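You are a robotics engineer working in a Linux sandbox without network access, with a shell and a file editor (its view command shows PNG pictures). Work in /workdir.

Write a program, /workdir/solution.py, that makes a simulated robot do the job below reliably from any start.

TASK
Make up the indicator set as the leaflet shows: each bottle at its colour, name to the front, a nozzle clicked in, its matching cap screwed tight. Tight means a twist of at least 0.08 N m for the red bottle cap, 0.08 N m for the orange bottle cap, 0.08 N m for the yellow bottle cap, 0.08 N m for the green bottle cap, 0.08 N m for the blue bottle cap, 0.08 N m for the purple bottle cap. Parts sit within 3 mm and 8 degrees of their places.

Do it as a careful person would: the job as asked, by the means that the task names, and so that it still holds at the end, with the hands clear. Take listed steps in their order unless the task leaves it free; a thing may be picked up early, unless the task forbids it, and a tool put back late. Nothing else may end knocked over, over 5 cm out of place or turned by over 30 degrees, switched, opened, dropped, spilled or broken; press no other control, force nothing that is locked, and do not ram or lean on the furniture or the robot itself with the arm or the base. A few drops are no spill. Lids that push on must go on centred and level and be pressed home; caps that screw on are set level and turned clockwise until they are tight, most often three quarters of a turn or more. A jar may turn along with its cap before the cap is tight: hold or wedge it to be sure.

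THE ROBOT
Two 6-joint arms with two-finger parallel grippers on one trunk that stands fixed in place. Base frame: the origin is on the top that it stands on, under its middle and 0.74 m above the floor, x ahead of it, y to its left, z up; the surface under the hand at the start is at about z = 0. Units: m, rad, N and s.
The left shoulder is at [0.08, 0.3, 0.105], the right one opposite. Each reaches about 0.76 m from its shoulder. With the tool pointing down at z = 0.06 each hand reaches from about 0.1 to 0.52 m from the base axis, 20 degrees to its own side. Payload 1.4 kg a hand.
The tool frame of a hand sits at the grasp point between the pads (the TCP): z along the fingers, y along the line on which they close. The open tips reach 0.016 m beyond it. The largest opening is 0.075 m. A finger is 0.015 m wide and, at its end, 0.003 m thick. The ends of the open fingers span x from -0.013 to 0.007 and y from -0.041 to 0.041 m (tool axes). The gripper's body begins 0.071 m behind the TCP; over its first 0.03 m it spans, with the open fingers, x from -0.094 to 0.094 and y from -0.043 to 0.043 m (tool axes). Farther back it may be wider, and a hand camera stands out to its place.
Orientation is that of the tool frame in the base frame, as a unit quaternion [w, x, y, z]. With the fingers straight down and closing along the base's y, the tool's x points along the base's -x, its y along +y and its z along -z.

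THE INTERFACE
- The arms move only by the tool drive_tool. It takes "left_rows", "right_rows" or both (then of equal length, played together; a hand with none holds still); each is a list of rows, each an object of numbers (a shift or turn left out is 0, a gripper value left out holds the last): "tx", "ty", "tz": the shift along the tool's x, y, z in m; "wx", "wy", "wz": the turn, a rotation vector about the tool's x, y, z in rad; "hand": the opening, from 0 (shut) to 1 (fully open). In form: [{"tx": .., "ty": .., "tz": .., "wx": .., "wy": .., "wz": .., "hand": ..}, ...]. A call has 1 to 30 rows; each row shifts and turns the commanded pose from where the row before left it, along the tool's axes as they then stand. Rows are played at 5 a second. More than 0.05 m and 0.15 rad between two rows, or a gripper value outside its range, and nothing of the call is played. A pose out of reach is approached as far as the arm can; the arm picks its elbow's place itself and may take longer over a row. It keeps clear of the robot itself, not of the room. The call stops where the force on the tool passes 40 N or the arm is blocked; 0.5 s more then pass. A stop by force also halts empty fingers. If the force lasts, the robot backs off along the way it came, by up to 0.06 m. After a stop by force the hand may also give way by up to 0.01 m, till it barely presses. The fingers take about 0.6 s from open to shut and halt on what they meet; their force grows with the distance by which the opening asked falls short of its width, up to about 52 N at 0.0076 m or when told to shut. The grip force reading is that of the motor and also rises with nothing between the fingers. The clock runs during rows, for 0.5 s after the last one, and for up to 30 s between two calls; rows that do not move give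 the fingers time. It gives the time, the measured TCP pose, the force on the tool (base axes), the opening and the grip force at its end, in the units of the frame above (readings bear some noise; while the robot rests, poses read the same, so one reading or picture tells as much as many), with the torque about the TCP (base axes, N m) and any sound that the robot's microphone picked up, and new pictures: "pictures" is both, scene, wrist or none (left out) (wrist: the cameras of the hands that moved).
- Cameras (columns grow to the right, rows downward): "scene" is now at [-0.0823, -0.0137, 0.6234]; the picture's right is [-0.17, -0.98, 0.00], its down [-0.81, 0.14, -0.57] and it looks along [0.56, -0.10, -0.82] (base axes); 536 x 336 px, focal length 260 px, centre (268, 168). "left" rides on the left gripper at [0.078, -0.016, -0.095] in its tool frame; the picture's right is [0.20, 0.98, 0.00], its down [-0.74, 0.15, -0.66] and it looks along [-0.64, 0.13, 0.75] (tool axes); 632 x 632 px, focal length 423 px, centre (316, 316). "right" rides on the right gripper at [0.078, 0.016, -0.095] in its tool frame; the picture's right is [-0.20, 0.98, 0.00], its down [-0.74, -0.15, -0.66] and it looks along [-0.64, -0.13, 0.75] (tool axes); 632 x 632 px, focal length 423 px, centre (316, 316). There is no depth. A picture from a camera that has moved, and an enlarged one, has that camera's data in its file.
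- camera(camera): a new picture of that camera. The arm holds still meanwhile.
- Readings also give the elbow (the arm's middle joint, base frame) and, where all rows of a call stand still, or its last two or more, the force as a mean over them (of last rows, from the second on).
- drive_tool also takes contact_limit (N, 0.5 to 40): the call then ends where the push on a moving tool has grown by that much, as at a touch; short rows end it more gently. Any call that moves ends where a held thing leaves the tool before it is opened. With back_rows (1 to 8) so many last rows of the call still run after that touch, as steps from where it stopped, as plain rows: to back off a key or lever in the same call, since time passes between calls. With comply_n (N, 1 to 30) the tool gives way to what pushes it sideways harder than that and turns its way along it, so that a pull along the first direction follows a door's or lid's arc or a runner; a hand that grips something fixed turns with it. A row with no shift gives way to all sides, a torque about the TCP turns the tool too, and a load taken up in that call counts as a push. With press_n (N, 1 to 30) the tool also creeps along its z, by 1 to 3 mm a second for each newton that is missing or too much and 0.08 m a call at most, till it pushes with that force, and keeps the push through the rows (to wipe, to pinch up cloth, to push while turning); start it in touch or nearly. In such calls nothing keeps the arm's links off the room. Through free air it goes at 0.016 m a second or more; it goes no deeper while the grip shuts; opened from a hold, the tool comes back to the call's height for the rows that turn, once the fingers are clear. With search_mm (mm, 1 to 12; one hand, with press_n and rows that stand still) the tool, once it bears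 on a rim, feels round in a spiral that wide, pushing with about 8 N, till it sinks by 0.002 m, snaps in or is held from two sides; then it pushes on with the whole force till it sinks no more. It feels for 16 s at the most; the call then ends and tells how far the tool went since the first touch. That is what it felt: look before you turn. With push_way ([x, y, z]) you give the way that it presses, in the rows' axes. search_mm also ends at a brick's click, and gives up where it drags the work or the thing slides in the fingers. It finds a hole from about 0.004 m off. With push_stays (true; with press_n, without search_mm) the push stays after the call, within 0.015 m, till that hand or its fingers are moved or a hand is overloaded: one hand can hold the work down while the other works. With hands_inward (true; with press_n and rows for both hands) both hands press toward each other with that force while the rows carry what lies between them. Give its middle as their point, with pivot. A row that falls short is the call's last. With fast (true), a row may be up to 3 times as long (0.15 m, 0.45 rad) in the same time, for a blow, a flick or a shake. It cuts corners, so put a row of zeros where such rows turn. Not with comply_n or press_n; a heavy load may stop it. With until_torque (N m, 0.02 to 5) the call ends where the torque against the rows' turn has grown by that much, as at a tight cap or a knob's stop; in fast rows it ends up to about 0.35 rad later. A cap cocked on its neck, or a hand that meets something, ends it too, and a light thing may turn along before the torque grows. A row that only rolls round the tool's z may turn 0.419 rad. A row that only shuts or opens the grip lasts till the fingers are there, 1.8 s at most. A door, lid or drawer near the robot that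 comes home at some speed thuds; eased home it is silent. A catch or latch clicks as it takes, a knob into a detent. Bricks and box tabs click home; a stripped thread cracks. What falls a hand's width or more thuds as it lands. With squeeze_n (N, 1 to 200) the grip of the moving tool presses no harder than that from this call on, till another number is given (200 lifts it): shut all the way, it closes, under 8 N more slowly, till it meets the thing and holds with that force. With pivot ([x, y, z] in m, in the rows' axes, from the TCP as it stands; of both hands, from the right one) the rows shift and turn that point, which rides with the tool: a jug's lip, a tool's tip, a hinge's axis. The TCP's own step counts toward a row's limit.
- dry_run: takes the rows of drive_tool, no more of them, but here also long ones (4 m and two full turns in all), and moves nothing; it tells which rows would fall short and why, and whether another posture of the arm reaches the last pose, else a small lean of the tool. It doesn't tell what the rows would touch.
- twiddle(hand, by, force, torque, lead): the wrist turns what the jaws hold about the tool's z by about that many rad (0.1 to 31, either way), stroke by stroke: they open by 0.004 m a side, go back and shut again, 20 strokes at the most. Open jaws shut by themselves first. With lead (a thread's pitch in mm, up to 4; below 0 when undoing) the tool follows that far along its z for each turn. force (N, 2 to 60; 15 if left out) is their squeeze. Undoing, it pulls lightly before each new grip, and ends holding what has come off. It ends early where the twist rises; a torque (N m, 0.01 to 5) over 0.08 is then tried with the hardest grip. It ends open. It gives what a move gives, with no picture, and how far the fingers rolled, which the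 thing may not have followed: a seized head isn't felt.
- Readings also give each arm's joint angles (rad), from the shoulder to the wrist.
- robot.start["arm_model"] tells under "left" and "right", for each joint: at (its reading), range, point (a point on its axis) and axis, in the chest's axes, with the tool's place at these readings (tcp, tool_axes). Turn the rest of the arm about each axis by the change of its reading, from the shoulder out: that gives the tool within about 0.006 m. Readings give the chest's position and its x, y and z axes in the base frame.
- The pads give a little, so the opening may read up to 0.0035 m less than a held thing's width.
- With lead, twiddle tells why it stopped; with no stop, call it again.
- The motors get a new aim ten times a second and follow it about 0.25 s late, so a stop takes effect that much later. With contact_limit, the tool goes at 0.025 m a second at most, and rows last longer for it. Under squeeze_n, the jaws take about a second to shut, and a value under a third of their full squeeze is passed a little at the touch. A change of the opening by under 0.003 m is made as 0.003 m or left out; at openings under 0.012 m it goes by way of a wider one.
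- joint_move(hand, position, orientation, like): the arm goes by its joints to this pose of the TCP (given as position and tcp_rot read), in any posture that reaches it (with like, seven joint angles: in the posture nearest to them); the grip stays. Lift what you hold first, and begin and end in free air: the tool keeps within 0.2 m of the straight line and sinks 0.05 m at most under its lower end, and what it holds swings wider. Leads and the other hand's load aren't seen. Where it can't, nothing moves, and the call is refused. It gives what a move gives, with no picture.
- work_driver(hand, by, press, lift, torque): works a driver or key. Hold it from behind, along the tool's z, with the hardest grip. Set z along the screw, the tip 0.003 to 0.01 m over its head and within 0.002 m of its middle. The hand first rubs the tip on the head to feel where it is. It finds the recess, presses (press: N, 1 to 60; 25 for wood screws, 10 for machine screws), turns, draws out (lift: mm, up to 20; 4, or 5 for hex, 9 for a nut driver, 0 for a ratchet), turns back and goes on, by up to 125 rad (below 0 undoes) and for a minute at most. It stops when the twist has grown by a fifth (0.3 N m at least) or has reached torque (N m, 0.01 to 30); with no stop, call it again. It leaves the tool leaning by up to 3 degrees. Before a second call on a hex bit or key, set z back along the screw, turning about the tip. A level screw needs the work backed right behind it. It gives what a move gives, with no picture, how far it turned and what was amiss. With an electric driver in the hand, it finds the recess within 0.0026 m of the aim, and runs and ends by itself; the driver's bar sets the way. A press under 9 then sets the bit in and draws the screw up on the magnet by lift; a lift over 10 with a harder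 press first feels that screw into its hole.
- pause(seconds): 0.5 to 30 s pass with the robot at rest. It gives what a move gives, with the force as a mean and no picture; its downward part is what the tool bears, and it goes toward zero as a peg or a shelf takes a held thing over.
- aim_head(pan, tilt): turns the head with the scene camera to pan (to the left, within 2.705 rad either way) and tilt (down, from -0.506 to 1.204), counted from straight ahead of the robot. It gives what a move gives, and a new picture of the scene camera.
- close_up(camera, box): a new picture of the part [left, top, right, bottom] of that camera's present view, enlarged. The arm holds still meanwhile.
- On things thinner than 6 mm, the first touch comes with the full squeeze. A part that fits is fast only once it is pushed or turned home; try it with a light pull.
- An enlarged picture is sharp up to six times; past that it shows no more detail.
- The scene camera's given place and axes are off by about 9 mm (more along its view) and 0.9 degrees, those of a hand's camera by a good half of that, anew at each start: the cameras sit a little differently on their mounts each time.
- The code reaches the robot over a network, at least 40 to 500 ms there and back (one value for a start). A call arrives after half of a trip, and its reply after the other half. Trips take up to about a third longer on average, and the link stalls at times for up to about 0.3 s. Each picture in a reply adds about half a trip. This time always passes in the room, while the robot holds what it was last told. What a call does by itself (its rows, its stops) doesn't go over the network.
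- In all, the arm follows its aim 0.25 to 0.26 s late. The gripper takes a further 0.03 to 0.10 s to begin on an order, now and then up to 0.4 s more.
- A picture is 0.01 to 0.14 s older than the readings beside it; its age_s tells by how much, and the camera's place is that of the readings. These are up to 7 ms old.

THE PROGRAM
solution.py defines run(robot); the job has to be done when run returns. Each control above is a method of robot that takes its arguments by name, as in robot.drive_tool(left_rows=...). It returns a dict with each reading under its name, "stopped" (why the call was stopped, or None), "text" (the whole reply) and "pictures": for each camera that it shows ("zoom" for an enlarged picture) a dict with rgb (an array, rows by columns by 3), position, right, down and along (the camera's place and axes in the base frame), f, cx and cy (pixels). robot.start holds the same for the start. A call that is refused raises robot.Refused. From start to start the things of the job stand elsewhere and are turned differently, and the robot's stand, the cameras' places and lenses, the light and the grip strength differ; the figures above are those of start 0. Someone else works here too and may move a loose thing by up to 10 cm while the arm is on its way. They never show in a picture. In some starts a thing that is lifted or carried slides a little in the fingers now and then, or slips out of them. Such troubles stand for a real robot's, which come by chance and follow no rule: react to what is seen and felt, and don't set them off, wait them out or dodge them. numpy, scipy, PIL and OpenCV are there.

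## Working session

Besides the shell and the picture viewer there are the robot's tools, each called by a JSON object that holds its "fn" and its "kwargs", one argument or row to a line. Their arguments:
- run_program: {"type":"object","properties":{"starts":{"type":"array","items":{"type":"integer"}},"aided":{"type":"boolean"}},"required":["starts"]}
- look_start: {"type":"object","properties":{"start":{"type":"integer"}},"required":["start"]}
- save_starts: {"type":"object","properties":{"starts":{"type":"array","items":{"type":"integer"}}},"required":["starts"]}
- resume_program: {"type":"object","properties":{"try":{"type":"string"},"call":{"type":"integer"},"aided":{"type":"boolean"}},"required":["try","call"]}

Start 0 reads:
clock: 0.0
left_position: [0.3973, 0.2966, 0.1088]
left_tcp_rot: [-0.007, 0.001, 1.0, -0.003]
left_ft_force: [-0.7, -0.5, -0.8]
left_ft_torque: [0.03, -0.01, 0.01]
left_gripper_width: 0.0749
left_grip_force: 0.1
left_joint angles: [0.007, 0.44, 0.0, 1.353, 1.361, 1.566, 0.005]
left_elbow: [0.192, 0.2991, 0.344]
right_position: [0.3967, -0.2967, 0.122]
right_tcp_rot: [-0.013, 0.001, 1.0, 0.002]
right_ft_force: [-0.3, -0.3, -0.6]
right_ft_torque: [0.01, 0.04, -0.01]
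right_gripper_width: 0.0749
right_grip_force: 0.1
right_joint angles: [0.007, 0.452, 0.0, 1.285, 1.431, 1.567, 0.007]
right_elbow: [0.1949, -0.299, 0.342]
chest position: [-0.0001, -0.0, 0.1052]
chest axes: [[1.0, 0.0, 0.0], [0.0, 1.0, 0.0], [0.0, 0.0, 1.0]]
head pan, tilt: [-0.175, 0.969]
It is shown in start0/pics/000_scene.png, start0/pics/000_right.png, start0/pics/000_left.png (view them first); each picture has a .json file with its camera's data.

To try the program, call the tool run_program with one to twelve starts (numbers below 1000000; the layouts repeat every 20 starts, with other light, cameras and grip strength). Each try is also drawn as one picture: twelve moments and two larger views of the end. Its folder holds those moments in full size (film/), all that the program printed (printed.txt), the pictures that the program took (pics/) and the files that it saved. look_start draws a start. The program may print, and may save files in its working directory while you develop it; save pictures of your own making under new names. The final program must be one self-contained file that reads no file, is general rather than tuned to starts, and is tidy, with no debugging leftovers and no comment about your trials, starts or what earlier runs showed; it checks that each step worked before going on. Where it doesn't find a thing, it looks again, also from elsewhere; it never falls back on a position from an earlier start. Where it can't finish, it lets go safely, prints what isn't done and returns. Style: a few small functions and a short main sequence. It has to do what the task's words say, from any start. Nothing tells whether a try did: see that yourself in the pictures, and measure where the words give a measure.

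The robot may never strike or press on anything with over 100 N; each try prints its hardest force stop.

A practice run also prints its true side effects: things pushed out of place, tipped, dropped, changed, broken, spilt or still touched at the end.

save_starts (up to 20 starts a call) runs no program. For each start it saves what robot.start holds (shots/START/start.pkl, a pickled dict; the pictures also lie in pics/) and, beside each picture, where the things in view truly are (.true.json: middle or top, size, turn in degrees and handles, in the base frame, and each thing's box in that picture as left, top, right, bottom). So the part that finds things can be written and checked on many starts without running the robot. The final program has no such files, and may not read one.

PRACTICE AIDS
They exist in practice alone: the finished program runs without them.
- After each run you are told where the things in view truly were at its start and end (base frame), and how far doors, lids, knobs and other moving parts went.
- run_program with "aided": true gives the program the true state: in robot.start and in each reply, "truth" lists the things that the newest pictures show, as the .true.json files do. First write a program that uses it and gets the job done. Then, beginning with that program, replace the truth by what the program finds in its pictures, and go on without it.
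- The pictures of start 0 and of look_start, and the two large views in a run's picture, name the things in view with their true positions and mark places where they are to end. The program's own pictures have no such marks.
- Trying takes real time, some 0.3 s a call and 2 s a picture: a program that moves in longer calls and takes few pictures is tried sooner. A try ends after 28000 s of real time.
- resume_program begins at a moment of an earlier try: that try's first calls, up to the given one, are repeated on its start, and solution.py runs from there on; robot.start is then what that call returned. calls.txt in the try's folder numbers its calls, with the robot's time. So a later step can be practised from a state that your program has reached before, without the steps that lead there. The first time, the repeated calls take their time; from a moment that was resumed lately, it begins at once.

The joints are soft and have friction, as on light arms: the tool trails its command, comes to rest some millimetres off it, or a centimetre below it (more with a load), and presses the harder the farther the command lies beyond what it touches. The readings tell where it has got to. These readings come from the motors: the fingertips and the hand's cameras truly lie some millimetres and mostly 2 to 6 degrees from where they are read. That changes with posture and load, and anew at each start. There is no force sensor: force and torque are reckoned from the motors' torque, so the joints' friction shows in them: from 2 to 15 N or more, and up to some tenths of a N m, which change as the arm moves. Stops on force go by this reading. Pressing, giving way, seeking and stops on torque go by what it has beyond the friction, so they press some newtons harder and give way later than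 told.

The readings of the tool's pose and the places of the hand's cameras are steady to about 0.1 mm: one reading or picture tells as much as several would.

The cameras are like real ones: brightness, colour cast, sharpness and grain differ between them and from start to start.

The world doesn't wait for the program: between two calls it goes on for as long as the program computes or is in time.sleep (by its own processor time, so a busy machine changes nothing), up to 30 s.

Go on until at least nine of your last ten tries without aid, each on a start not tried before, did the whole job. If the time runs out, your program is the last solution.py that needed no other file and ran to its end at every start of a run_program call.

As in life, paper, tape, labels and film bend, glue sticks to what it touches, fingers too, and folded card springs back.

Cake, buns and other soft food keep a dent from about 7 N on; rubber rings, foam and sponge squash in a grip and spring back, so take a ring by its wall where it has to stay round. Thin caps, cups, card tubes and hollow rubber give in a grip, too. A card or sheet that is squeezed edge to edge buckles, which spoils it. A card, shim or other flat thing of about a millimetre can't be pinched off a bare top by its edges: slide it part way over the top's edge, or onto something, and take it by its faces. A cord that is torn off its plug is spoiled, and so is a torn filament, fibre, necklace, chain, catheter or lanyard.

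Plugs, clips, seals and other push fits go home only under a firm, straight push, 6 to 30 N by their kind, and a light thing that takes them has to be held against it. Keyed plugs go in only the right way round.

```bash
cd /workdir; ls -laR . | head -100; nproc; free -g; python3 -c "import numpy, scipy, cv2, PIL; print(numpy.__version__, scipy.__version__, cv2.__version__, PIL.__version__)"
```

```text
.:
total 16
drwxr-xr-x  4 agent agent 4096 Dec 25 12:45 .
drwxr-xr-x 22 root  root  4096 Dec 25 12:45 ..
drwxr-xr-x  2 agent agent 4096 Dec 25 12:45 pics
drwxr-xr-x  3 agent agent 4096 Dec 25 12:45 start0

./pics:
total 8
drwxr-xr-x 2 agent agent 4096 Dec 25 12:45 .
drwxr-xr-x 4 agent agent 4096 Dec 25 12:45 ..

./start0:
total 12
drwxr-xr-x 3 agent agent 4096 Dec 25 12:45 .
drwxr-xr-x 4 agent agent 4096 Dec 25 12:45 ..
drwxr-xr-x 2 agent agent 4096 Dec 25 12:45 pics

./start0/pics:
total 1252
drwxr-xr-x 2 agent agent   4096 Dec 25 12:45 .
drwxr-xr-x 3 agent agent   4096 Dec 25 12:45 ..
-rw-r--r-- 1 agent agent    199 Jan  1  1970 000_left.json
-rw-r--r-- 1 agent agent 535313 Jan  1  1970 000_left.png
-rw-r--r-- 1 agent agent    198 Jan  1  1970 000_right.json
-rw-r--r-- 1 agent agent 474271 Jan  1  1970 000_right.png
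-rw-r--r-- 1 agent agent    200 Jan  1  1970 000_scene.json
-rw-r--r-- 1 agent agent 248955 Jan  1  1970 000_scene.png
2
               total        used        free      shared  buff/cache   available
Mem:               3           0           3           0           0           3
Swap:              0           0           0
2.3.5 1.16.1 4.12.0 12.3.0
```

View /workdir/start0/pics/000_scene.png

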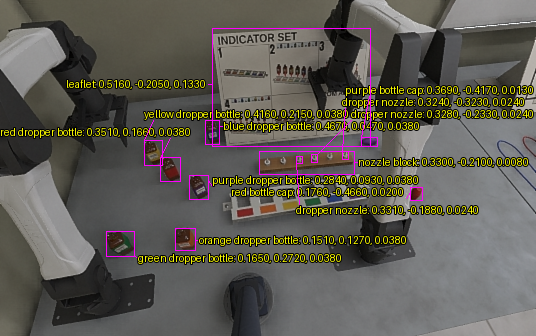

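View /workdir/start0/pics/000_right.png

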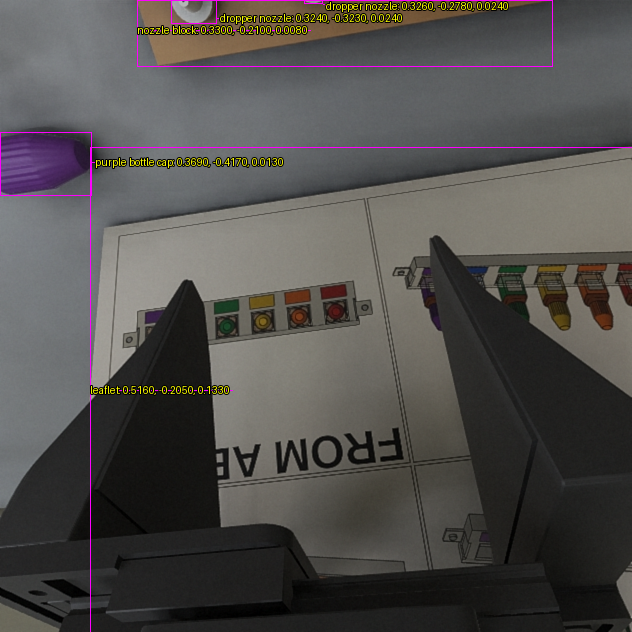

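View /workdir/start0/pics/000_left.png

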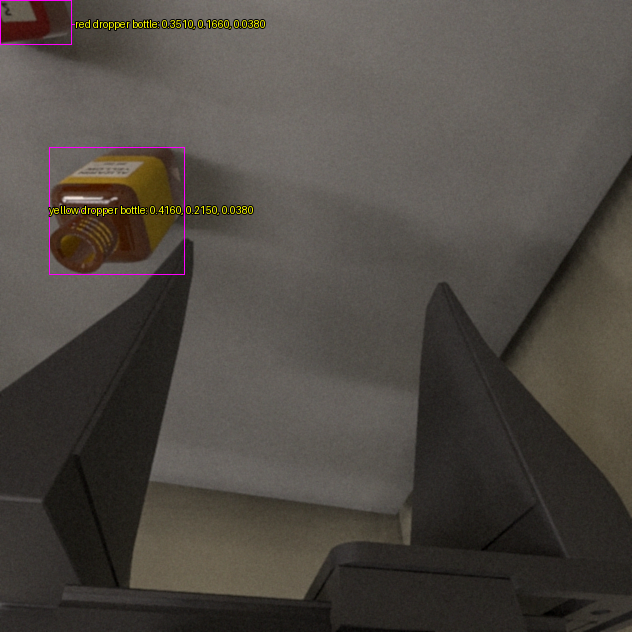

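{"fn": "save_starts", "kwargs": {
  "starts": [0,1,2,3,4,5,6,7,8,9,10,11,12,13,14,15,16,17,18,19]
}}

```text
shots/0: start.pkl, pics/000_scene.true.json, pics/000_right.true.json, pics/000_left.true.json
shots/1: start.pkl, pics/000_scene.true.json, pics/000_right.true.json, pics/000_left.true.json
shots/2: start.pkl, pics/000_scene.true.json, pics/000_right.true.json, pics/000_left.true.json
shots/3: start.pkl, pics/000_scene.true.json, pics/000_right.true.json, pics/000_left.true.json
shots/4: start.pkl, pics/000_scene.true.json, pics/000_right.true.json, pics/000_left.true.json
shots/5: start.pkl, pics/000_scene.true.json, pics/000_right.true.json, pics/000_left.true.json
shots/6: start.pkl, pics/000_scene.true.json, pics/000_right.true.json, pics/000_left.true.json
shots/7: start.pkl, pics/000_scene.true.json, pics/000_right.true.json, pics/000_left.true.json
shots/8: start.pkl, pics/000_scene.true.json, pics/000_right.true.json, pics/000_left.true.json
shots/9: start.pkl, pics/000_scene.true.json, pics/000_right.true.json, pics/000_left.true.json
shots/10: start.pkl, pics/000_scene.true.json, pics/000_right.true.json, pics/000_left.true.json
shots/11: start.pkl, pics/000_scene.true.json, pics/000_right.true.json, pics/000_left.true.json
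shots/12: start.pkl, pics/000_scene.true.json, pics/000_right.true.json, pics/000_left.true.json
shots/13: start.pkl, pics/000_scene.true.json, pics/000_right.true.json, pics/000_left.true.json
shots/14: start.pkl, pics/000_scene.true.json, pics/000_right.true.json, pics/000_left.true.json
shots/15: start.pkl, pics/000_scene.true.json, pics/000_right.true.json, pics/000_left.true.json
shots/16: start.pkl, pics/000_scene.true.json, pics/000_right.true.json, pics/000_left.true.json
shots/17: start.pkl, pics/000_scene.true.json, pics/000_right.true.json, pics/000_left.true.json
shots/18: start.pkl, pics/000_scene.true.json, pics/000_right.true.json, pics/000_left.true.json
shots/19: start.pkl, pics/000_scene.true.json, pics/000_right.true.json, pics/000_left.true.json
```

```bash
cd /workdir; cat start0/pics/*.json; echo; ls shots | head -30; ls -R shots/0
```

```text
{"position": [0.3209, 0.2808, 0.2058], "right": [-0.2018, 0.9794, -0.0031], "down": [0.7466, 0.1559, 0.6468], "along": [0.6339, 0.1283, -0.7627], "f": 422.9, "cx": 316.0, "cy": 316.0, "age_s": 0.095}{"position": [0.3221, -0.2811, 0.2188], "right": [0.2037, 0.9791, -0.001], "down": [0.7546, -0.1564, 0.6372], "along": [0.6237, -0.1305, -0.7707], "f": 422.9, "cx": 316.0, "cy": 316.0, "age_s": 0.1}{"position": [-0.0823, -0.0137, 0.6234], "right": [-0.1731, -0.9849, 0.0], "down": [-0.8117, 0.1427, -0.5663], "along": [0.5578, -0.098, -0.8242], "f": 260.2, "cx": 268.0, "cy": 168.0, "age_s": 0.107}
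0
1
10
11
12
13
14
15
16
17
18
19
2
3
4
5
6
7
8
9
shots/0:
pics
start.pkl

shots/0/pics:
000_left.json
000_left.png
000_left.true.json
000_right.json
000_right.png
000_right.true.json
000_scene.json
000_scene.png
000_scene.true.json
```

```bash
cd /workdir; python3 -c "
import json,pickle
for c in ['scene','left','right']:
    d=json.load(open(f'shots/0/pics/000_{c}.true.json'))
    print(c, type(d))
    for t in (d if isinstance(d,list) else d.items()): print('  ',t)
s=pickle.load(open('shots/0/start.pkl','rb'))
for k,v in s.items():
    if k=='pictures':
        for c,p in v.items(): print(c,{a:(b if a!='rgb' else b.shape) for a,b in p.items()})
    else: print(k,':',v)
"
python3 -c "
from PIL import Image
im=Image.open('/workdir/shots/0/pics/000_scene.png'); im.resize((1608,1008),Image.LANCZOS).save('/tmp/a.png')"
```

```text
scene <class 'dict'>
   ('time_s', 0.0)
   ('things', [{'name': 'red dropper bottle', 'centre': [0.351, 0.166, 0.038], 'size': [0.032, 0.032, 0.076], 'yaw': -161.0, 'tilt': 0, 'foot_top_z': [0.0, 0.076], 'box': [160, 157, 180, 181]}, {'name': 'orange dropper bottle', 'centre': [0.151, 0.127, 0.038], 'size': [0.032, 0.032, 0.076], 'yaw': -91.0, 'tilt': 0, 'foot_top_z': [0.0, 0.076], 'box': [175, 228, 195, 250]}, {'name': 'yellow dropper bottle', 'centre': [0.416, 0.215, 0.038], 'size': [0.032, 0.032, 0.076], 'yaw': -77.0, 'tilt': 0, 'foot_top_z': [0.0, 0.076], 'box': [144, 140, 162, 165]}, {'name': 'green dropper bottle', 'centre': [0.165, 0.272, 0.038], 'size': [0.032, 0.032, 0.076], 'yaw': -65.0, 'tilt': 0, 'foot_top_z': [0.0, 0.076], 'box': [106, 231, 134, 256]}, {'name': 'blue dropper bottle', 'centre': [0.467, 0.047, 0.038], 'size': [0.032, 0.032, 0.076], 'yaw': -82.0, 'tilt': 0, 'foot_top_z': [0.0, 0.076], 'box': [205, 120, 219, 144]}, {'name':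 'purple dropper bottle', 'centre': [0.284, 0.093, 0.038], 'size': [0.032, 0.032, 0.076], 'yaw': -66.0, 'tilt': 0, 'foot_top_z': [0.0, 0.076], 'box': [189, 175, 208, 199]}, {'name': 'red bottle cap', 'centre': [0.176, -0.466, 0.02], 'size': [0.025, 0.025, 0.04], 'yaw': -98.0, 'tilt': 0, 'foot_top_z': [0.0, 0.04], 'box': [410, 187, 422, 200]}, {'name': 'dropper nozzle', 'centre': [0.331, -0.188, 0.024], 'size': [0.015, 0.015, 0.031], 'yaw': -93.0, 'tilt': 0, 'foot_top_z': [0.008, 0.039], 'box': [296, 156, 302, 163]}, {'name': 'dropper nozzle', 'centre': [0.328, -0.233, 0.024], 'size': [0.015, 0.015, 0.031], 'yaw': -93.0, 'tilt': 0, 'foot_top_z': [0.008, 0.039], 'box': [311, 154, 317, 162]}, {'name': 'dropper nozzle', 'centre': [0.326, -0.278, 0.024], 'size': [0.015, 0.015, 0.031], 'yaw': -93.0, 'tilt': 0, 'foot_top_z': [0.008, 0.039]}, {'name': 'dropper nozzle', 'centre': [0.324, -0.323, 0.024], 'size': [0.015, 0.015, 0.031], 'yaw': -93.0, 'tilt': 0, 'foot_top_z': [0.008, 0.039], 'box': [342, 151, 348, 159]}, {'name': 'purple bottle cap', 'centre': [0.369, -0.417, 0.013], 'size': [0.025, 0.025, 0.04], 'yaw': 86.0, 'tilt': 90, 'foot_top_z': [0.0, 0.025], 'box': [361, 137, 377, 146]}, {'name': 'leaflet', 'centre': [0.516, -0.205, 0.133], 'size': [0.42, 0.193, 0.265], 'yaw': -93.0, 'tilt': 0, 'foot_top_z': [0.0, 0.265], 'box': [212, 28, 370, 146]}, {'name': 'nozzle block', 'centre': [0.33, -0.21, 0.008], 'size': [0.27, 0.04, 0.016], 'yaw': -93.0, 'tilt': 0, 'foot_top_z': [0.0, 0.016], 'box': [259, 151, 354, 174]}])
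left <class 'dict'>
   ('time_s', 0.0)
   ('things', [{'name': 'red dropper bottle', 'centre': [0.351, 0.166, 0.038], 'size': [0.032, 0.032, 0.076], 'yaw': -161.0, 'tilt': 0, 'foot_top_z': [0.0, 0.076], 'box': [0, 0, 71, 44]}, {'name': 'orange dropper bottle', 'centre': [0.151, 0.127, 0.038], 'size': [0.032, 0.032, 0.076], 'yaw': -91.0, 'tilt': 0, 'foot_top_z': [0.0, 0.076]}, {'name': 'yellow dropper bottle', 'centre': [0.416, 0.215, 0.038], 'size': [0.032, 0.032, 0.076], 'yaw': -77.0, 'tilt': 0, 'foot_top_z': [0.0, 0.076], 'box': [49, 147, 184, 274]}, {'name': 'green dropper bottle', 'centre': [0.165, 0.272, 0.038], 'size': [0.032, 0.032, 0.076], 'yaw': -65.0, 'tilt': 0, 'foot_top_z': [0.0, 0.076]}, {'name': 'blue dropper bottle', 'centre': [0.467, 0.047, 0.038], 'size': [0.032, 0.032, 0.076], 'yaw': -82.0, 'tilt': 0, 'foot_top_z': [0.0, 0.076]}, {'name': 'purple dropper bottle', 'centre': [0.284, 0.093, 0.038], 'size': [0.032, 0.032, 0.076], 'yaw': -66.0, 'tilt': 0, 'foot_top_z': [0.0, 0.076]}, {'name': 'red bottle cap', 'centre': [0.176, -0.466, 0.02], 'size': [0.025, 0.025, 0.04], 'yaw': -98.0, 'tilt': 0, 'foot_top_z': [0.0, 0.04]}, {'name': 'dropper nozzle', 'centre': [0.331, -0.188, 0.024], 'size': [0.015, 0.015, 0.031], 'yaw': -93.0, 'tilt': 0, 'foot_top_z': [0.008, 0.039]}, {'name': 'dropper nozzle', 'centre': [0.328, -0.233, 0.024], 'size': [0.015, 0.015, 0.031], 'yaw': -93.0, 'tilt': 0, 'foot_top_z': [0.008, 0.039]}, {'name': 'dropper nozzle', 'centre': [0.326, -0.278, 0.024], 'size': [0.015, 0.015, 0.031], 'yaw': -93.0, 'tilt': 0, 'foot_top_z': [0.008, 0.039]}, {'name': 'dropper nozzle', 'centre': [0.324, -0.323, 0.024], 'size': [0.015, 0.015, 0.031], 'yaw': -93.0, 'tilt': 0, 'foot_top_z': [0.008, 0.039]}, {'name': 'purple bottle cap', 'centre': [0.369, -0.417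, 0.013], 'size': [0.025, 0.025, 0.04], 'yaw': 86.0, 'tilt': 90, 'foot_top_z': [0.0, 0.025]}, {'name': 'leaflet', 'centre': [0.516, -0.205, 0.133], 'size': [0.42, 0.193, 0.265], 'yaw': -93.0, 'tilt': 0, 'foot_top_z': [0.0, 0.265]}, {'name': 'nozzle block', 'centre': [0.33, -0.21, 0.008], 'size': [0.27, 0.04, 0.016], 'yaw': -93.0, 'tilt': 0, 'foot_top_z': [0.0, 0.016]}])
right <class 'dict'>
   ('time_s', 0.0)
   ('things', [{'name': 'red dropper bottle', 'centre': [0.351, 0.166, 0.038], 'size': [0.032, 0.032, 0.076], 'yaw': -161.0, 'tilt': 0, 'foot_top_z': [0.0, 0.076]}, {'name': 'orange dropper bottle', 'centre': [0.151, 0.127, 0.038], 'size': [0.032, 0.032, 0.076], 'yaw': -91.0, 'tilt': 0, 'foot_top_z': [0.0, 0.076]}, {'name': 'yellow dropper bottle', 'centre': [0.416, 0.215, 0.038], 'size': [0.032, 0.032, 0.076], 'yaw': -77.0, 'tilt': 0, 'foot_top_z': [0.0, 0.076]}, {'name': 'green dropper bottle', 'centre': [0.165, 0.272, 0.038], 'size': [0.032, 0.032, 0.076], 'yaw': -65.0, 'tilt': 0, 'foot_top_z': [0.0, 0.076]}, {'name': 'blue dropper bottle', 'centre': [0.467, 0.047, 0.038], 'size': [0.032, 0.032, 0.076], 'yaw': -82.0, 'tilt': 0, 'foot_top_z': [0.0, 0.076]}, {'name': 'purple dropper bottle', 'centre': [0.284, 0.093, 0.038], 'size': [0.032, 0.032, 0.076], 'yaw': -66.0, 'tilt': 0, 'foot_top_z': [0.0, 0.076]}, {'name': 'red bottle cap', 'centre': [0.176, -0.466, 0.02], 'size': [0.025, 0.025, 0.04], 'yaw': -98.0, 'tilt': 0, 'foot_top_z': [0.0, 0.04]}, {'name': 'dropper nozzle', 'centre': [0.331, -0.188, 0.024], 'size': [0.015, 0.015, 0.031], 'yaw': -93.0, 'tilt': 0, 'foot_top_z': [0.008, 0.039]}, {'name': 'dropper nozzle', 'centre': [0.328, -0.233, 0.024], 'size': [0.015, 0.015, 0.031], 'yaw': -93.0, 'tilt': 0, 'foot_top_z': [0.008, 0.039]}, {'name': 'dropper nozzle',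 'centre': [0.326, -0.278, 0.024], 'size': [0.015, 0.015, 0.031], 'yaw': -93.0, 'tilt': 0, 'foot_top_z': [0.008, 0.039], 'box': [304, 0, 322, 3]}, {'name': 'dropper nozzle', 'centre': [0.324, -0.323, 0.024], 'size': [0.015, 0.015, 0.031], 'yaw': -93.0, 'tilt': 0, 'foot_top_z': [0.008, 0.039], 'box': [171, 0, 216, 23]}, {'name': 'purple bottle cap', 'centre': [0.369, -0.417, 0.013], 'size': [0.025, 0.025, 0.04], 'yaw': 86.0, 'tilt': 90, 'foot_top_z': [0.0, 0.025], 'box': [0, 132, 91, 195]}, {'name': 'leaflet', 'centre': [0.516, -0.205, 0.133], 'size': [0.42, 0.193, 0.265], 'yaw': -93.0, 'tilt': 0, 'foot_top_z': [0.0, 0.265], 'box': [90, 147, 632, 632]}, {'name': 'nozzle block', 'centre': [0.33, -0.21, 0.008], 'size': [0.27, 0.04, 0.016], 'yaw': -93.0, 'tilt': 0, 'foot_top_z': [0.0, 0.016], 'box': [137, 0, 552, 66]}])
stopped : None
text : clock: 0.0
left_position: [0.3973, 0.2966, 0.1088]
left_tcp_rot: [-0.007, 0.001, 1.0, -0.003]
left_ft_force: [-0.7, -0.5, -0.8]
left_ft_torque: [0.03, -0.01, 0.01]
left_gripper_width: 0.0749
left_grip_force: 0.1
left_joint angles: [0.007, 0.44, 0.0, 1.353, 1.361, 1.566, 0.005]
left_elbow: [0.192, 0.2991, 0.344]
right_position: [0.3967, -0.2967, 0.122]
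right_tcp_rot: [-0.013, 0.001, 1.0, 0.002]
right_ft_force: [-0.3, -0.3, -0.6]
right_ft_torque: [0.01, 0.04, -0.01]
right_gripper_width: 0.0749
right_grip_force: 0.1
right_joint angles: [0.007, 0.452, 0.0, 1.285, 1.431, 1.567, 0.007]
right_elbow: [0.1949, -0.299, 0.342]
chest position: [-0.0001, -0.0, 0.1052]
chest axes: [[1.0, 0.0, 0.0], [0.0, 1.0, 0.0], [0.0, 0.0, 1.0]]
head pan, tilt: [-0.175, 0.969]
clock : 0.0
left_position : [0.3973, 0.2966, 0.1088]
left_tcp_rot : [-0.007, 0.001, 1.0, -0.003]
left_ft_force : [-0.7, -0.5, -0.8]
left_ft_torque : [0.03, -0.01, 0.01]
left_gripper_width : 0.0749
left_grip_force : 0.1
left_joint angles : [0.007, 0.44, 0.0, 1.353, 1.361, 1.566, 0.005]
left_elbow : [0.192, 0.2991, 0.344]
right_position : [0.3967, -0.2967, 0.122]
right_tcp_rot : [-0.013, 0.001, 1.0, 0.002]
right_ft_force : [-0.3, -0.3, -0.6]
right_ft_torque : [0.01, 0.04, -0.01]
right_gripper_width : 0.0749
right_grip_force : 0.1
right_joint angles : [0.007, 0.452, 0.0, 1.285, 1.431, 1.567, 0.007]
right_elbow : [0.1949, -0.299, 0.342]
chest position : [-0.0001, -0.0, 0.1052]
chest axes : [[1.0, 0.0, 0.0], [0.0, 1.0, 0.0], [0.0, 0.0, 1.0]]
head pan, tilt : [-0.175, 0.969]
scene {'position': array([-0.0823, -0.0137,  0.6234]), 'right': array([-0.1731, -0.9849,  0.    ]), 'down': array([-0.8117,  0.1427, -0.5663]), 'along': array([ 0.5578, -0.098 , -0.8242]), 'f': 260.2, 'cx': 268.0, 'cy': 168.0, 'age_s': 0.107, 'rgb': (336, 536, 3)}
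right {'position': array([ 0.3221, -0.2811,  0.2188]), 'right': array([ 0.2037,  0.9791, -0.001 ]), 'down': array([ 0.7546, -0.1564,  0.6372]), 'along': array([ 0.6237, -0.1305, -0.7707]), 'f': 422.9, 'cx': 316.0, 'cy': 316.0, 'age_s': 0.1, 'rgb': (632, 632, 3)}
left {'position': array([0.3209, 0.2808, 0.2058]), 'right': array([-0.2018,  0.9794, -0.0031]), 'down': array([0.7466, 0.1559, 0.6468]), 'along': array([ 0.6339,  0.1283, -0.7627]), 'f': 422.9, 'cx': 316.0, 'cy': 316.0, 'age_s': 0.095, 'rgb': (632, 632, 3)}
arm_model : {'left': {'at': [0.00663, 0.43965, 0.0, 1.35333, 1.36205, 1.56486, 0.00524], 'range': [[-2.58309, 3.01942], [-1.53589, 2.05949], [0.0, 0.0], [0.03491, 3.05433], [-1.53589, 1.53589], [0.03491, 3.10669], [-2.05949, 2.05949]], 'point': [[0.06, 0.3, -0.0409], [0.08, 0.2998, 0.0], [0.08, 0.2998, 0.0], [0.1923, 0.2991, 0.2389], [0.4445, 0.2975, 0.2435], [0.483, 0.2972, 0.169], [0.4431, 0.2973, 0.1342]], 'axis': [[0.0, 0.0, -1.0], [0.0066, 1.0, 0.0], [0.0, 0.0, 0.0], [0.0066, 1.0, 0.0], [0.0066, 1.0, 0.0], [0.9999, -0.0066, -0.0135], [0.0135, 0.0059, 0.9999]], 'slides': [False, False, False, False, False, False, False], 'tcp': [0.3973, 0.2966, 0.0038], 'tool_axes': [[-0.9999, 0.0013, 0.0135], [0.0012, 1.0, -0.0059], [-0.0135, -0.0059, -0.9999]]}, 'right': {'at': [0.00663, 0.45274, 0.0, 1.28474, 1.43047, 1.56661, 0.00785], 'range': [[-2.58309, 3.01942], [-1.53589, 2.05949], [0.0, 0.0], [0.03491, 3.05433], [-1.53589, 1.53589], [0.03491, 3.10669], [-2.05949, 2.05949]], 'point': [[0.06, -0.3, -0.0409], [0.08, -0.2998, 0.0], [0.08, -0.2998, 0.0], [0.1955, -0.2991, 0.2374], [0.447, -0.2974, 0.256], [0.4846, -0.2972, 0.181], [0.4441, -0.2973, 0.1467]], 'axis': [[0.0, 0.0, 1.0], [-0.0067, 1.0, 0.0], [0.0, 0.0, 0.0], [-0.0067, 1.0, 0.0], [-0.0067, 1.0, 0.0], [-0.9996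, -0.0067, 0.0262], [-0.0262, 0.004, -0.9996]], 'slides': [False, False, False, False, False, False, False], 'tcp': [0.3967, -0.2967, 0.0169], 'tool_axes': [[-0.9997, 0.0011, 0.0262], [0.0012, 1.0, 0.004], [-0.0262, 0.004, -0.9996]]}}
```

View /tmp/a.png

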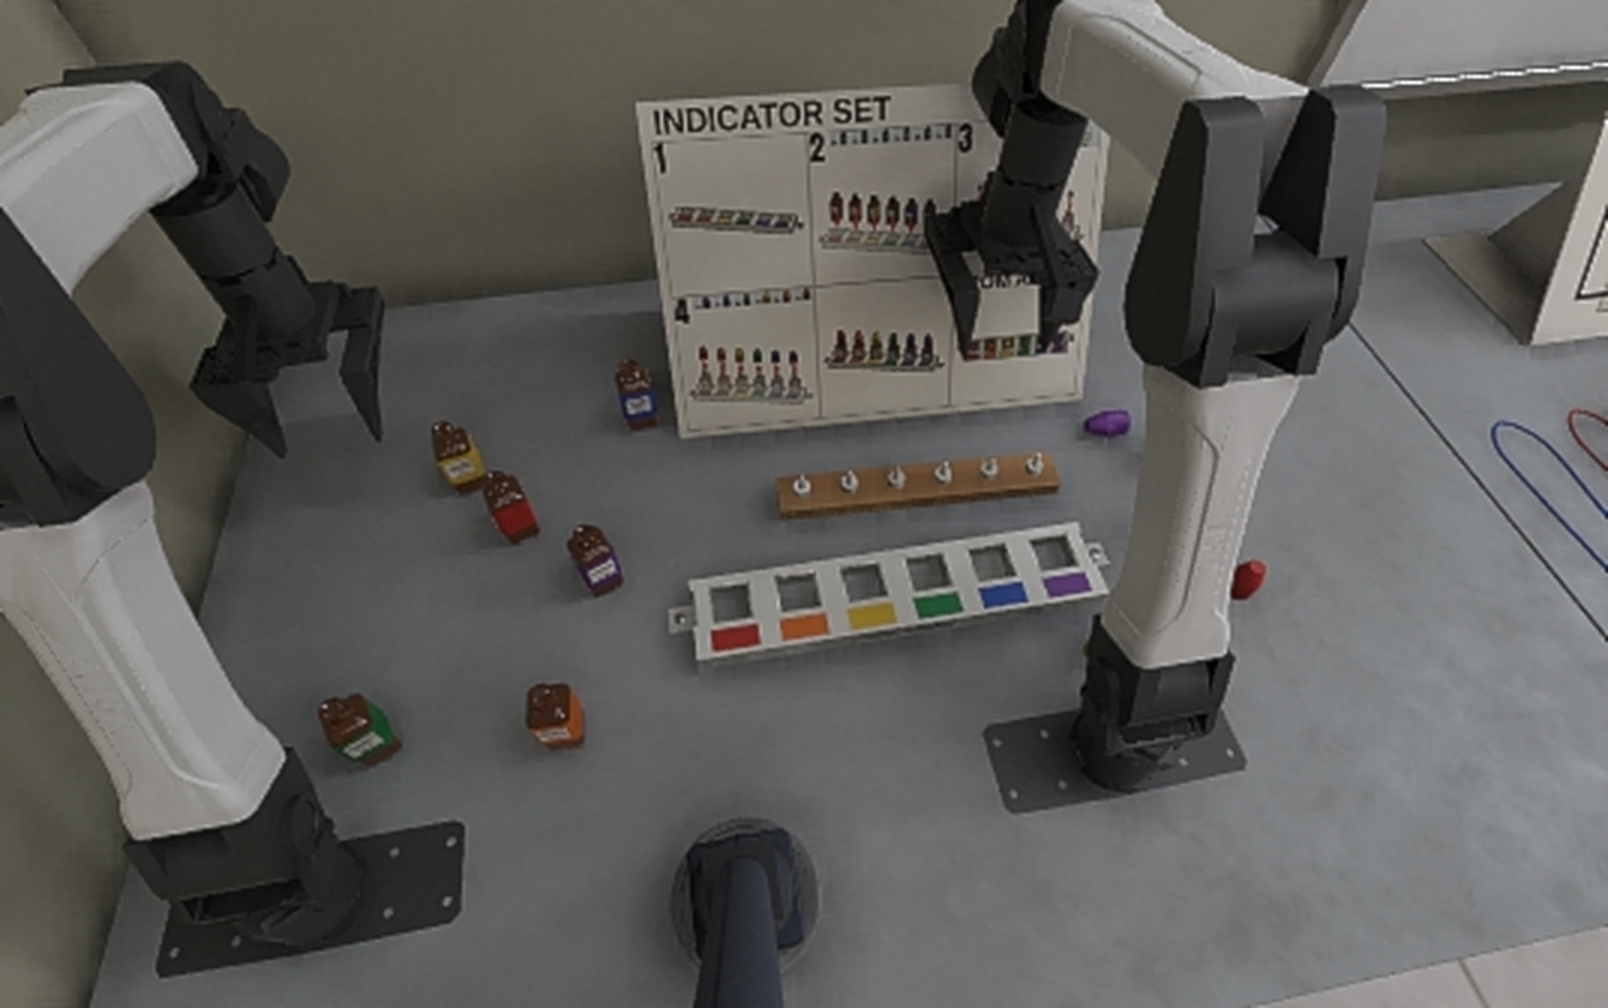

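```bash
cd /workdir; python3 -c "
from PIL import Image
for k in range(2):
  W=Image.new('RGB',(536*3,336*4))
  for j in range(10):
    i=k*10+j
    W.paste(Image.open(f'shots/{i}/pics/000_scene.png'),((j%3)*536,(j//3)*336))
  W.save(f'/tmp/m{k}.png')
"
python3 -c "
import json
for i in range(20):
    d=json.load(open(f'/workdir/shots/{i}/pics/000_scene.true.json'))
    print('start',i)
    for t in d['things']:
        print('   %-22s'%t['name'],t['centre'],t['yaw'],t['tilt'], t['size'] if 'bottle' not in t['name'] and 'dropper' not in t['name'] else '')
"
```

```text
start 0
   red dropper bottle     [0.351, 0.166, 0.038] -161.0 0 
   orange dropper bottle  [0.151, 0.127, 0.038] -91.0 0 
   yellow dropper bottle  [0.416, 0.215, 0.038] -77.0 0 
   green dropper bottle   [0.165, 0.272, 0.038] -65.0 0 
   blue dropper bottle    [0.467, 0.047, 0.038] -82.0 0 
   purple dropper bottle  [0.284, 0.093, 0.038] -66.0 0 
   red bottle cap         [0.176, -0.466, 0.02] -98.0 0 
   dropper nozzle         [0.331, -0.188, 0.024] -93.0 0 
   dropper nozzle         [0.328, -0.233, 0.024] -93.0 0 
   dropper nozzle         [0.326, -0.278, 0.024] -93.0 0 
   dropper nozzle         [0.324, -0.323, 0.024] -93.0 0 
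   purple bottle cap      [0.369, -0.417, 0.013] 86.0 90 
   leaflet                [0.516, -0.205, 0.133] -93.0 0 [0.42, 0.193, 0.265]
   nozzle block           [0.33, -0.21, 0.008] -93.0 0 [0.27, 0.04, 0.016]
start 1
   red dropper bottle     [0.52, 0.228, 0.038] -146.0 0 
   orange dropper bottle  [0.287, 0.195, 0.038] -122.0 0 
   yellow dropper bottle  [0.375, 0.367, 0.038] 67.0 0 
   green dropper bottle   [0.276, 0.354, 0.038] -95.0 0 
   blue dropper bottle    [0.376, 0.237, 0.038] -60.0 0 
   purple dropper bottle  [0.294, 0.301, 0.038] -91.0 0 
   orange bottle cap      [0.452, -0.351, 0.02] -98.0 0 
   yellow bottle cap      [0.23, -0.255, 0.02] -106.0 0 
   green bottle cap       [0.369, -0.459, 0.02] -65.0 0 
   blue bottle cap        [0.316, -0.365, 0.02] -59.0 0 
   dropper nozzle         [0.416, -0.227, 0.008] -43.0 90 
   purple bottle cap      [0.276, -0.3, 0.02] -73.0 0 
   leaflet                [0.569, -0.035, 0.133] -94.0 0 [0.42, 0.193, 0.265]
   nozzle block           [0.402, -0.004, 0.008] -87.0 0 [0.27, 0.04, 0.016]
start 2
   red dropper bottle     [0.528, 0.238, 0.038] -87.0 0 
   orange dropper bottle  [0.265, 0.215, 0.038] -134.0 0 
   yellow dropper bottle  [0.485, 0.334, 0.038] 31.0 0 
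   green dropper bottle   [0.311, 0.337, 0.038] -68.0 0 
   blue dropper bottle    [0.409, 0.199, 0.038] -96.0 0 
   purple dropper bottle  [0.199, 0.215, 0.038] 167.0 0 
   orange bottle cap      [0.423, -0.381, 0.02] -61.0 0 
   yellow bottle cap      [0.21, -0.297, 0.02] -102.0 0 
   blue bottle cap        [0.197, -0.35, 0.02] -74.0 0 
   dropper nozzle         [0.329, -0.169, 0.008] -33.0 90 
   purple bottle cap      [0.383, -0.272, 0.02] -56.0 0 
   leaflet                [0.551, -0.07, 0.133] -93.0 0 [0.42, 0.193, 0.265]
   nozzle block           [0.361, -0.029, 0.008] -98.0 0 [0.27, 0.04, 0.016]
start 3
   red dropper bottle     [0.367, 0.215, 0.038] -99.0 0 
   orange dropper bottle  [0.248, 0.148, 0.038] 143.0 0 
   yellow dropper bottle  [0.451, 0.322, 0.038] -64.0 0 
   green dropper bottle   [0.182, 0.239, 0.038] -88.0 0 
   blue dropper bottle    [0.51, 0.08, 0.038] 134.0 0 
   purple dropper bottle  [0.363, 0.109, 0.038] -68.0 0 
   orange bottle cap      [0.392, -0.451, 0.013] 121.0 90 
   yellow bottle cap      [0.232, -0.308, 0.02] -106.0 0 
   dropper nozzle         [0.409, -0.176, 0.024] -91.0 0 
   green bottle cap       [0.47, -0.506, 0.02] -116.0 0 
   dropper nozzle         [0.409, -0.221, 0.024] -91.0 0 
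   blue bottle cap        [0.303, -0.41, 0.013] -173.0 90 
   dropper nozzle         [0.408, -0.266, 0.024] -91.0 0 
   purple bottle cap      [0.421, -0.343, 0.02] -115.0 0 
   leaflet                [0.562, -0.238, 0.133] -87.0 0 [0.42, 0.193, 0.265]
   nozzle block           [0.41, -0.154, 0.008] -91.0 0 [0.27, 0.04, 0.016]
start 4
   red dropper bottle     [0.462, 0.232, 0.038] -84.0 0 
   orange dropper bottle  [0.254, 0.213, 0.038] -93.0 0 
   yellow dropper bottle  [0.377, 0.348, 0.038] -62.0 0 
   green dropper bottle   [0.266, 0.402, 0.038] 66.0 0 
   blue dropper bottle    [0.312, 0.202, 0.038] -84.0 0 
   purple dropper bottle  [0.353, 0.29, 0.038] -114.0 0 
   dropper nozzle         [0.399, 0.097, 0.008] 159.0 90 
   dropper nozzle         [0.4, 0.005, 0.024] -90.0 0 
   orange bottle cap      [0.411, -0.386, 0.02] -94.0 0 
   dropper nozzle         [0.4, -0.04, 0.024] -90.0 0 
   yellow bottle cap      [0.279, -0.307, 0.013] -129.0 90 
   dropper nozzle         [0.4, -0.085, 0.024] -90.0 0 
   dropper nozzle         [0.4, -0.13, 0.024] -90.0 0 
   dropper nozzle         [0.396, -0.218, 0.008] -40.0 90 
   purple bottle cap      [0.34, -0.272, 0.02] -85.0 0 
   leaflet                [0.554, -0.141, 0.133] -90.0 0 [0.42, 0.193, 0.265]
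start 5
   red dropper bottle     [0.453, 0.331, 0.038] -72.0 0 
   orange dropper bottle  [0.194, 0.173, 0.038] -63.0 0 
   yellow dropper bottle  [0.303, 0.449, 0.038] -76.0 0 
   green dropper bottle   [0.216, 0.347, 0.038] -49.0 0 
   blue dropper bottle    [0.376, 0.157, 0.038] -85.0 0 
   purple dropper bottle  [0.418, 0.236, 0.038] -66.0 0 
   red bottle cap         [0.27, -0.391, 0.02] -61.0 0 
   orange bottle cap      [0.496, -0.278, 0.013] -120.0 90 
   yellow bottle cap      [0.205, -0.29, 0.02] -110.0 0 
   green bottle cap       [0.4, -0.37, 0.02] -82.0 0 
   blue bottle cap        [0.252, -0.332, 0.02] -69.0 0 
   dropper nozzle         [0.41, -0.168, 0.007] -123.0 90 
   purple bottle cap      [0.353, -0.251, 0.013] 97.0 90 
   nozzle block           [0.417, -0.017, 0.008] -89.0 0 [0.27, 0.04, 0.016]
   leaflet                [0.584, 0.053, 0.133] -99.0 0 [0.42, 0.193, 0.265]Traceback (most recent call last):
  File "<string>", line 7, in <module>
    print('   %-22s'%t['name'],t['centre'],t['yaw'],t['tilt'], t['size'] if 'bottle' not in t['name'] and 'dropper' not in t['name'] else '')
                                           ~^^^^^^^
KeyError: 'yaw'
```

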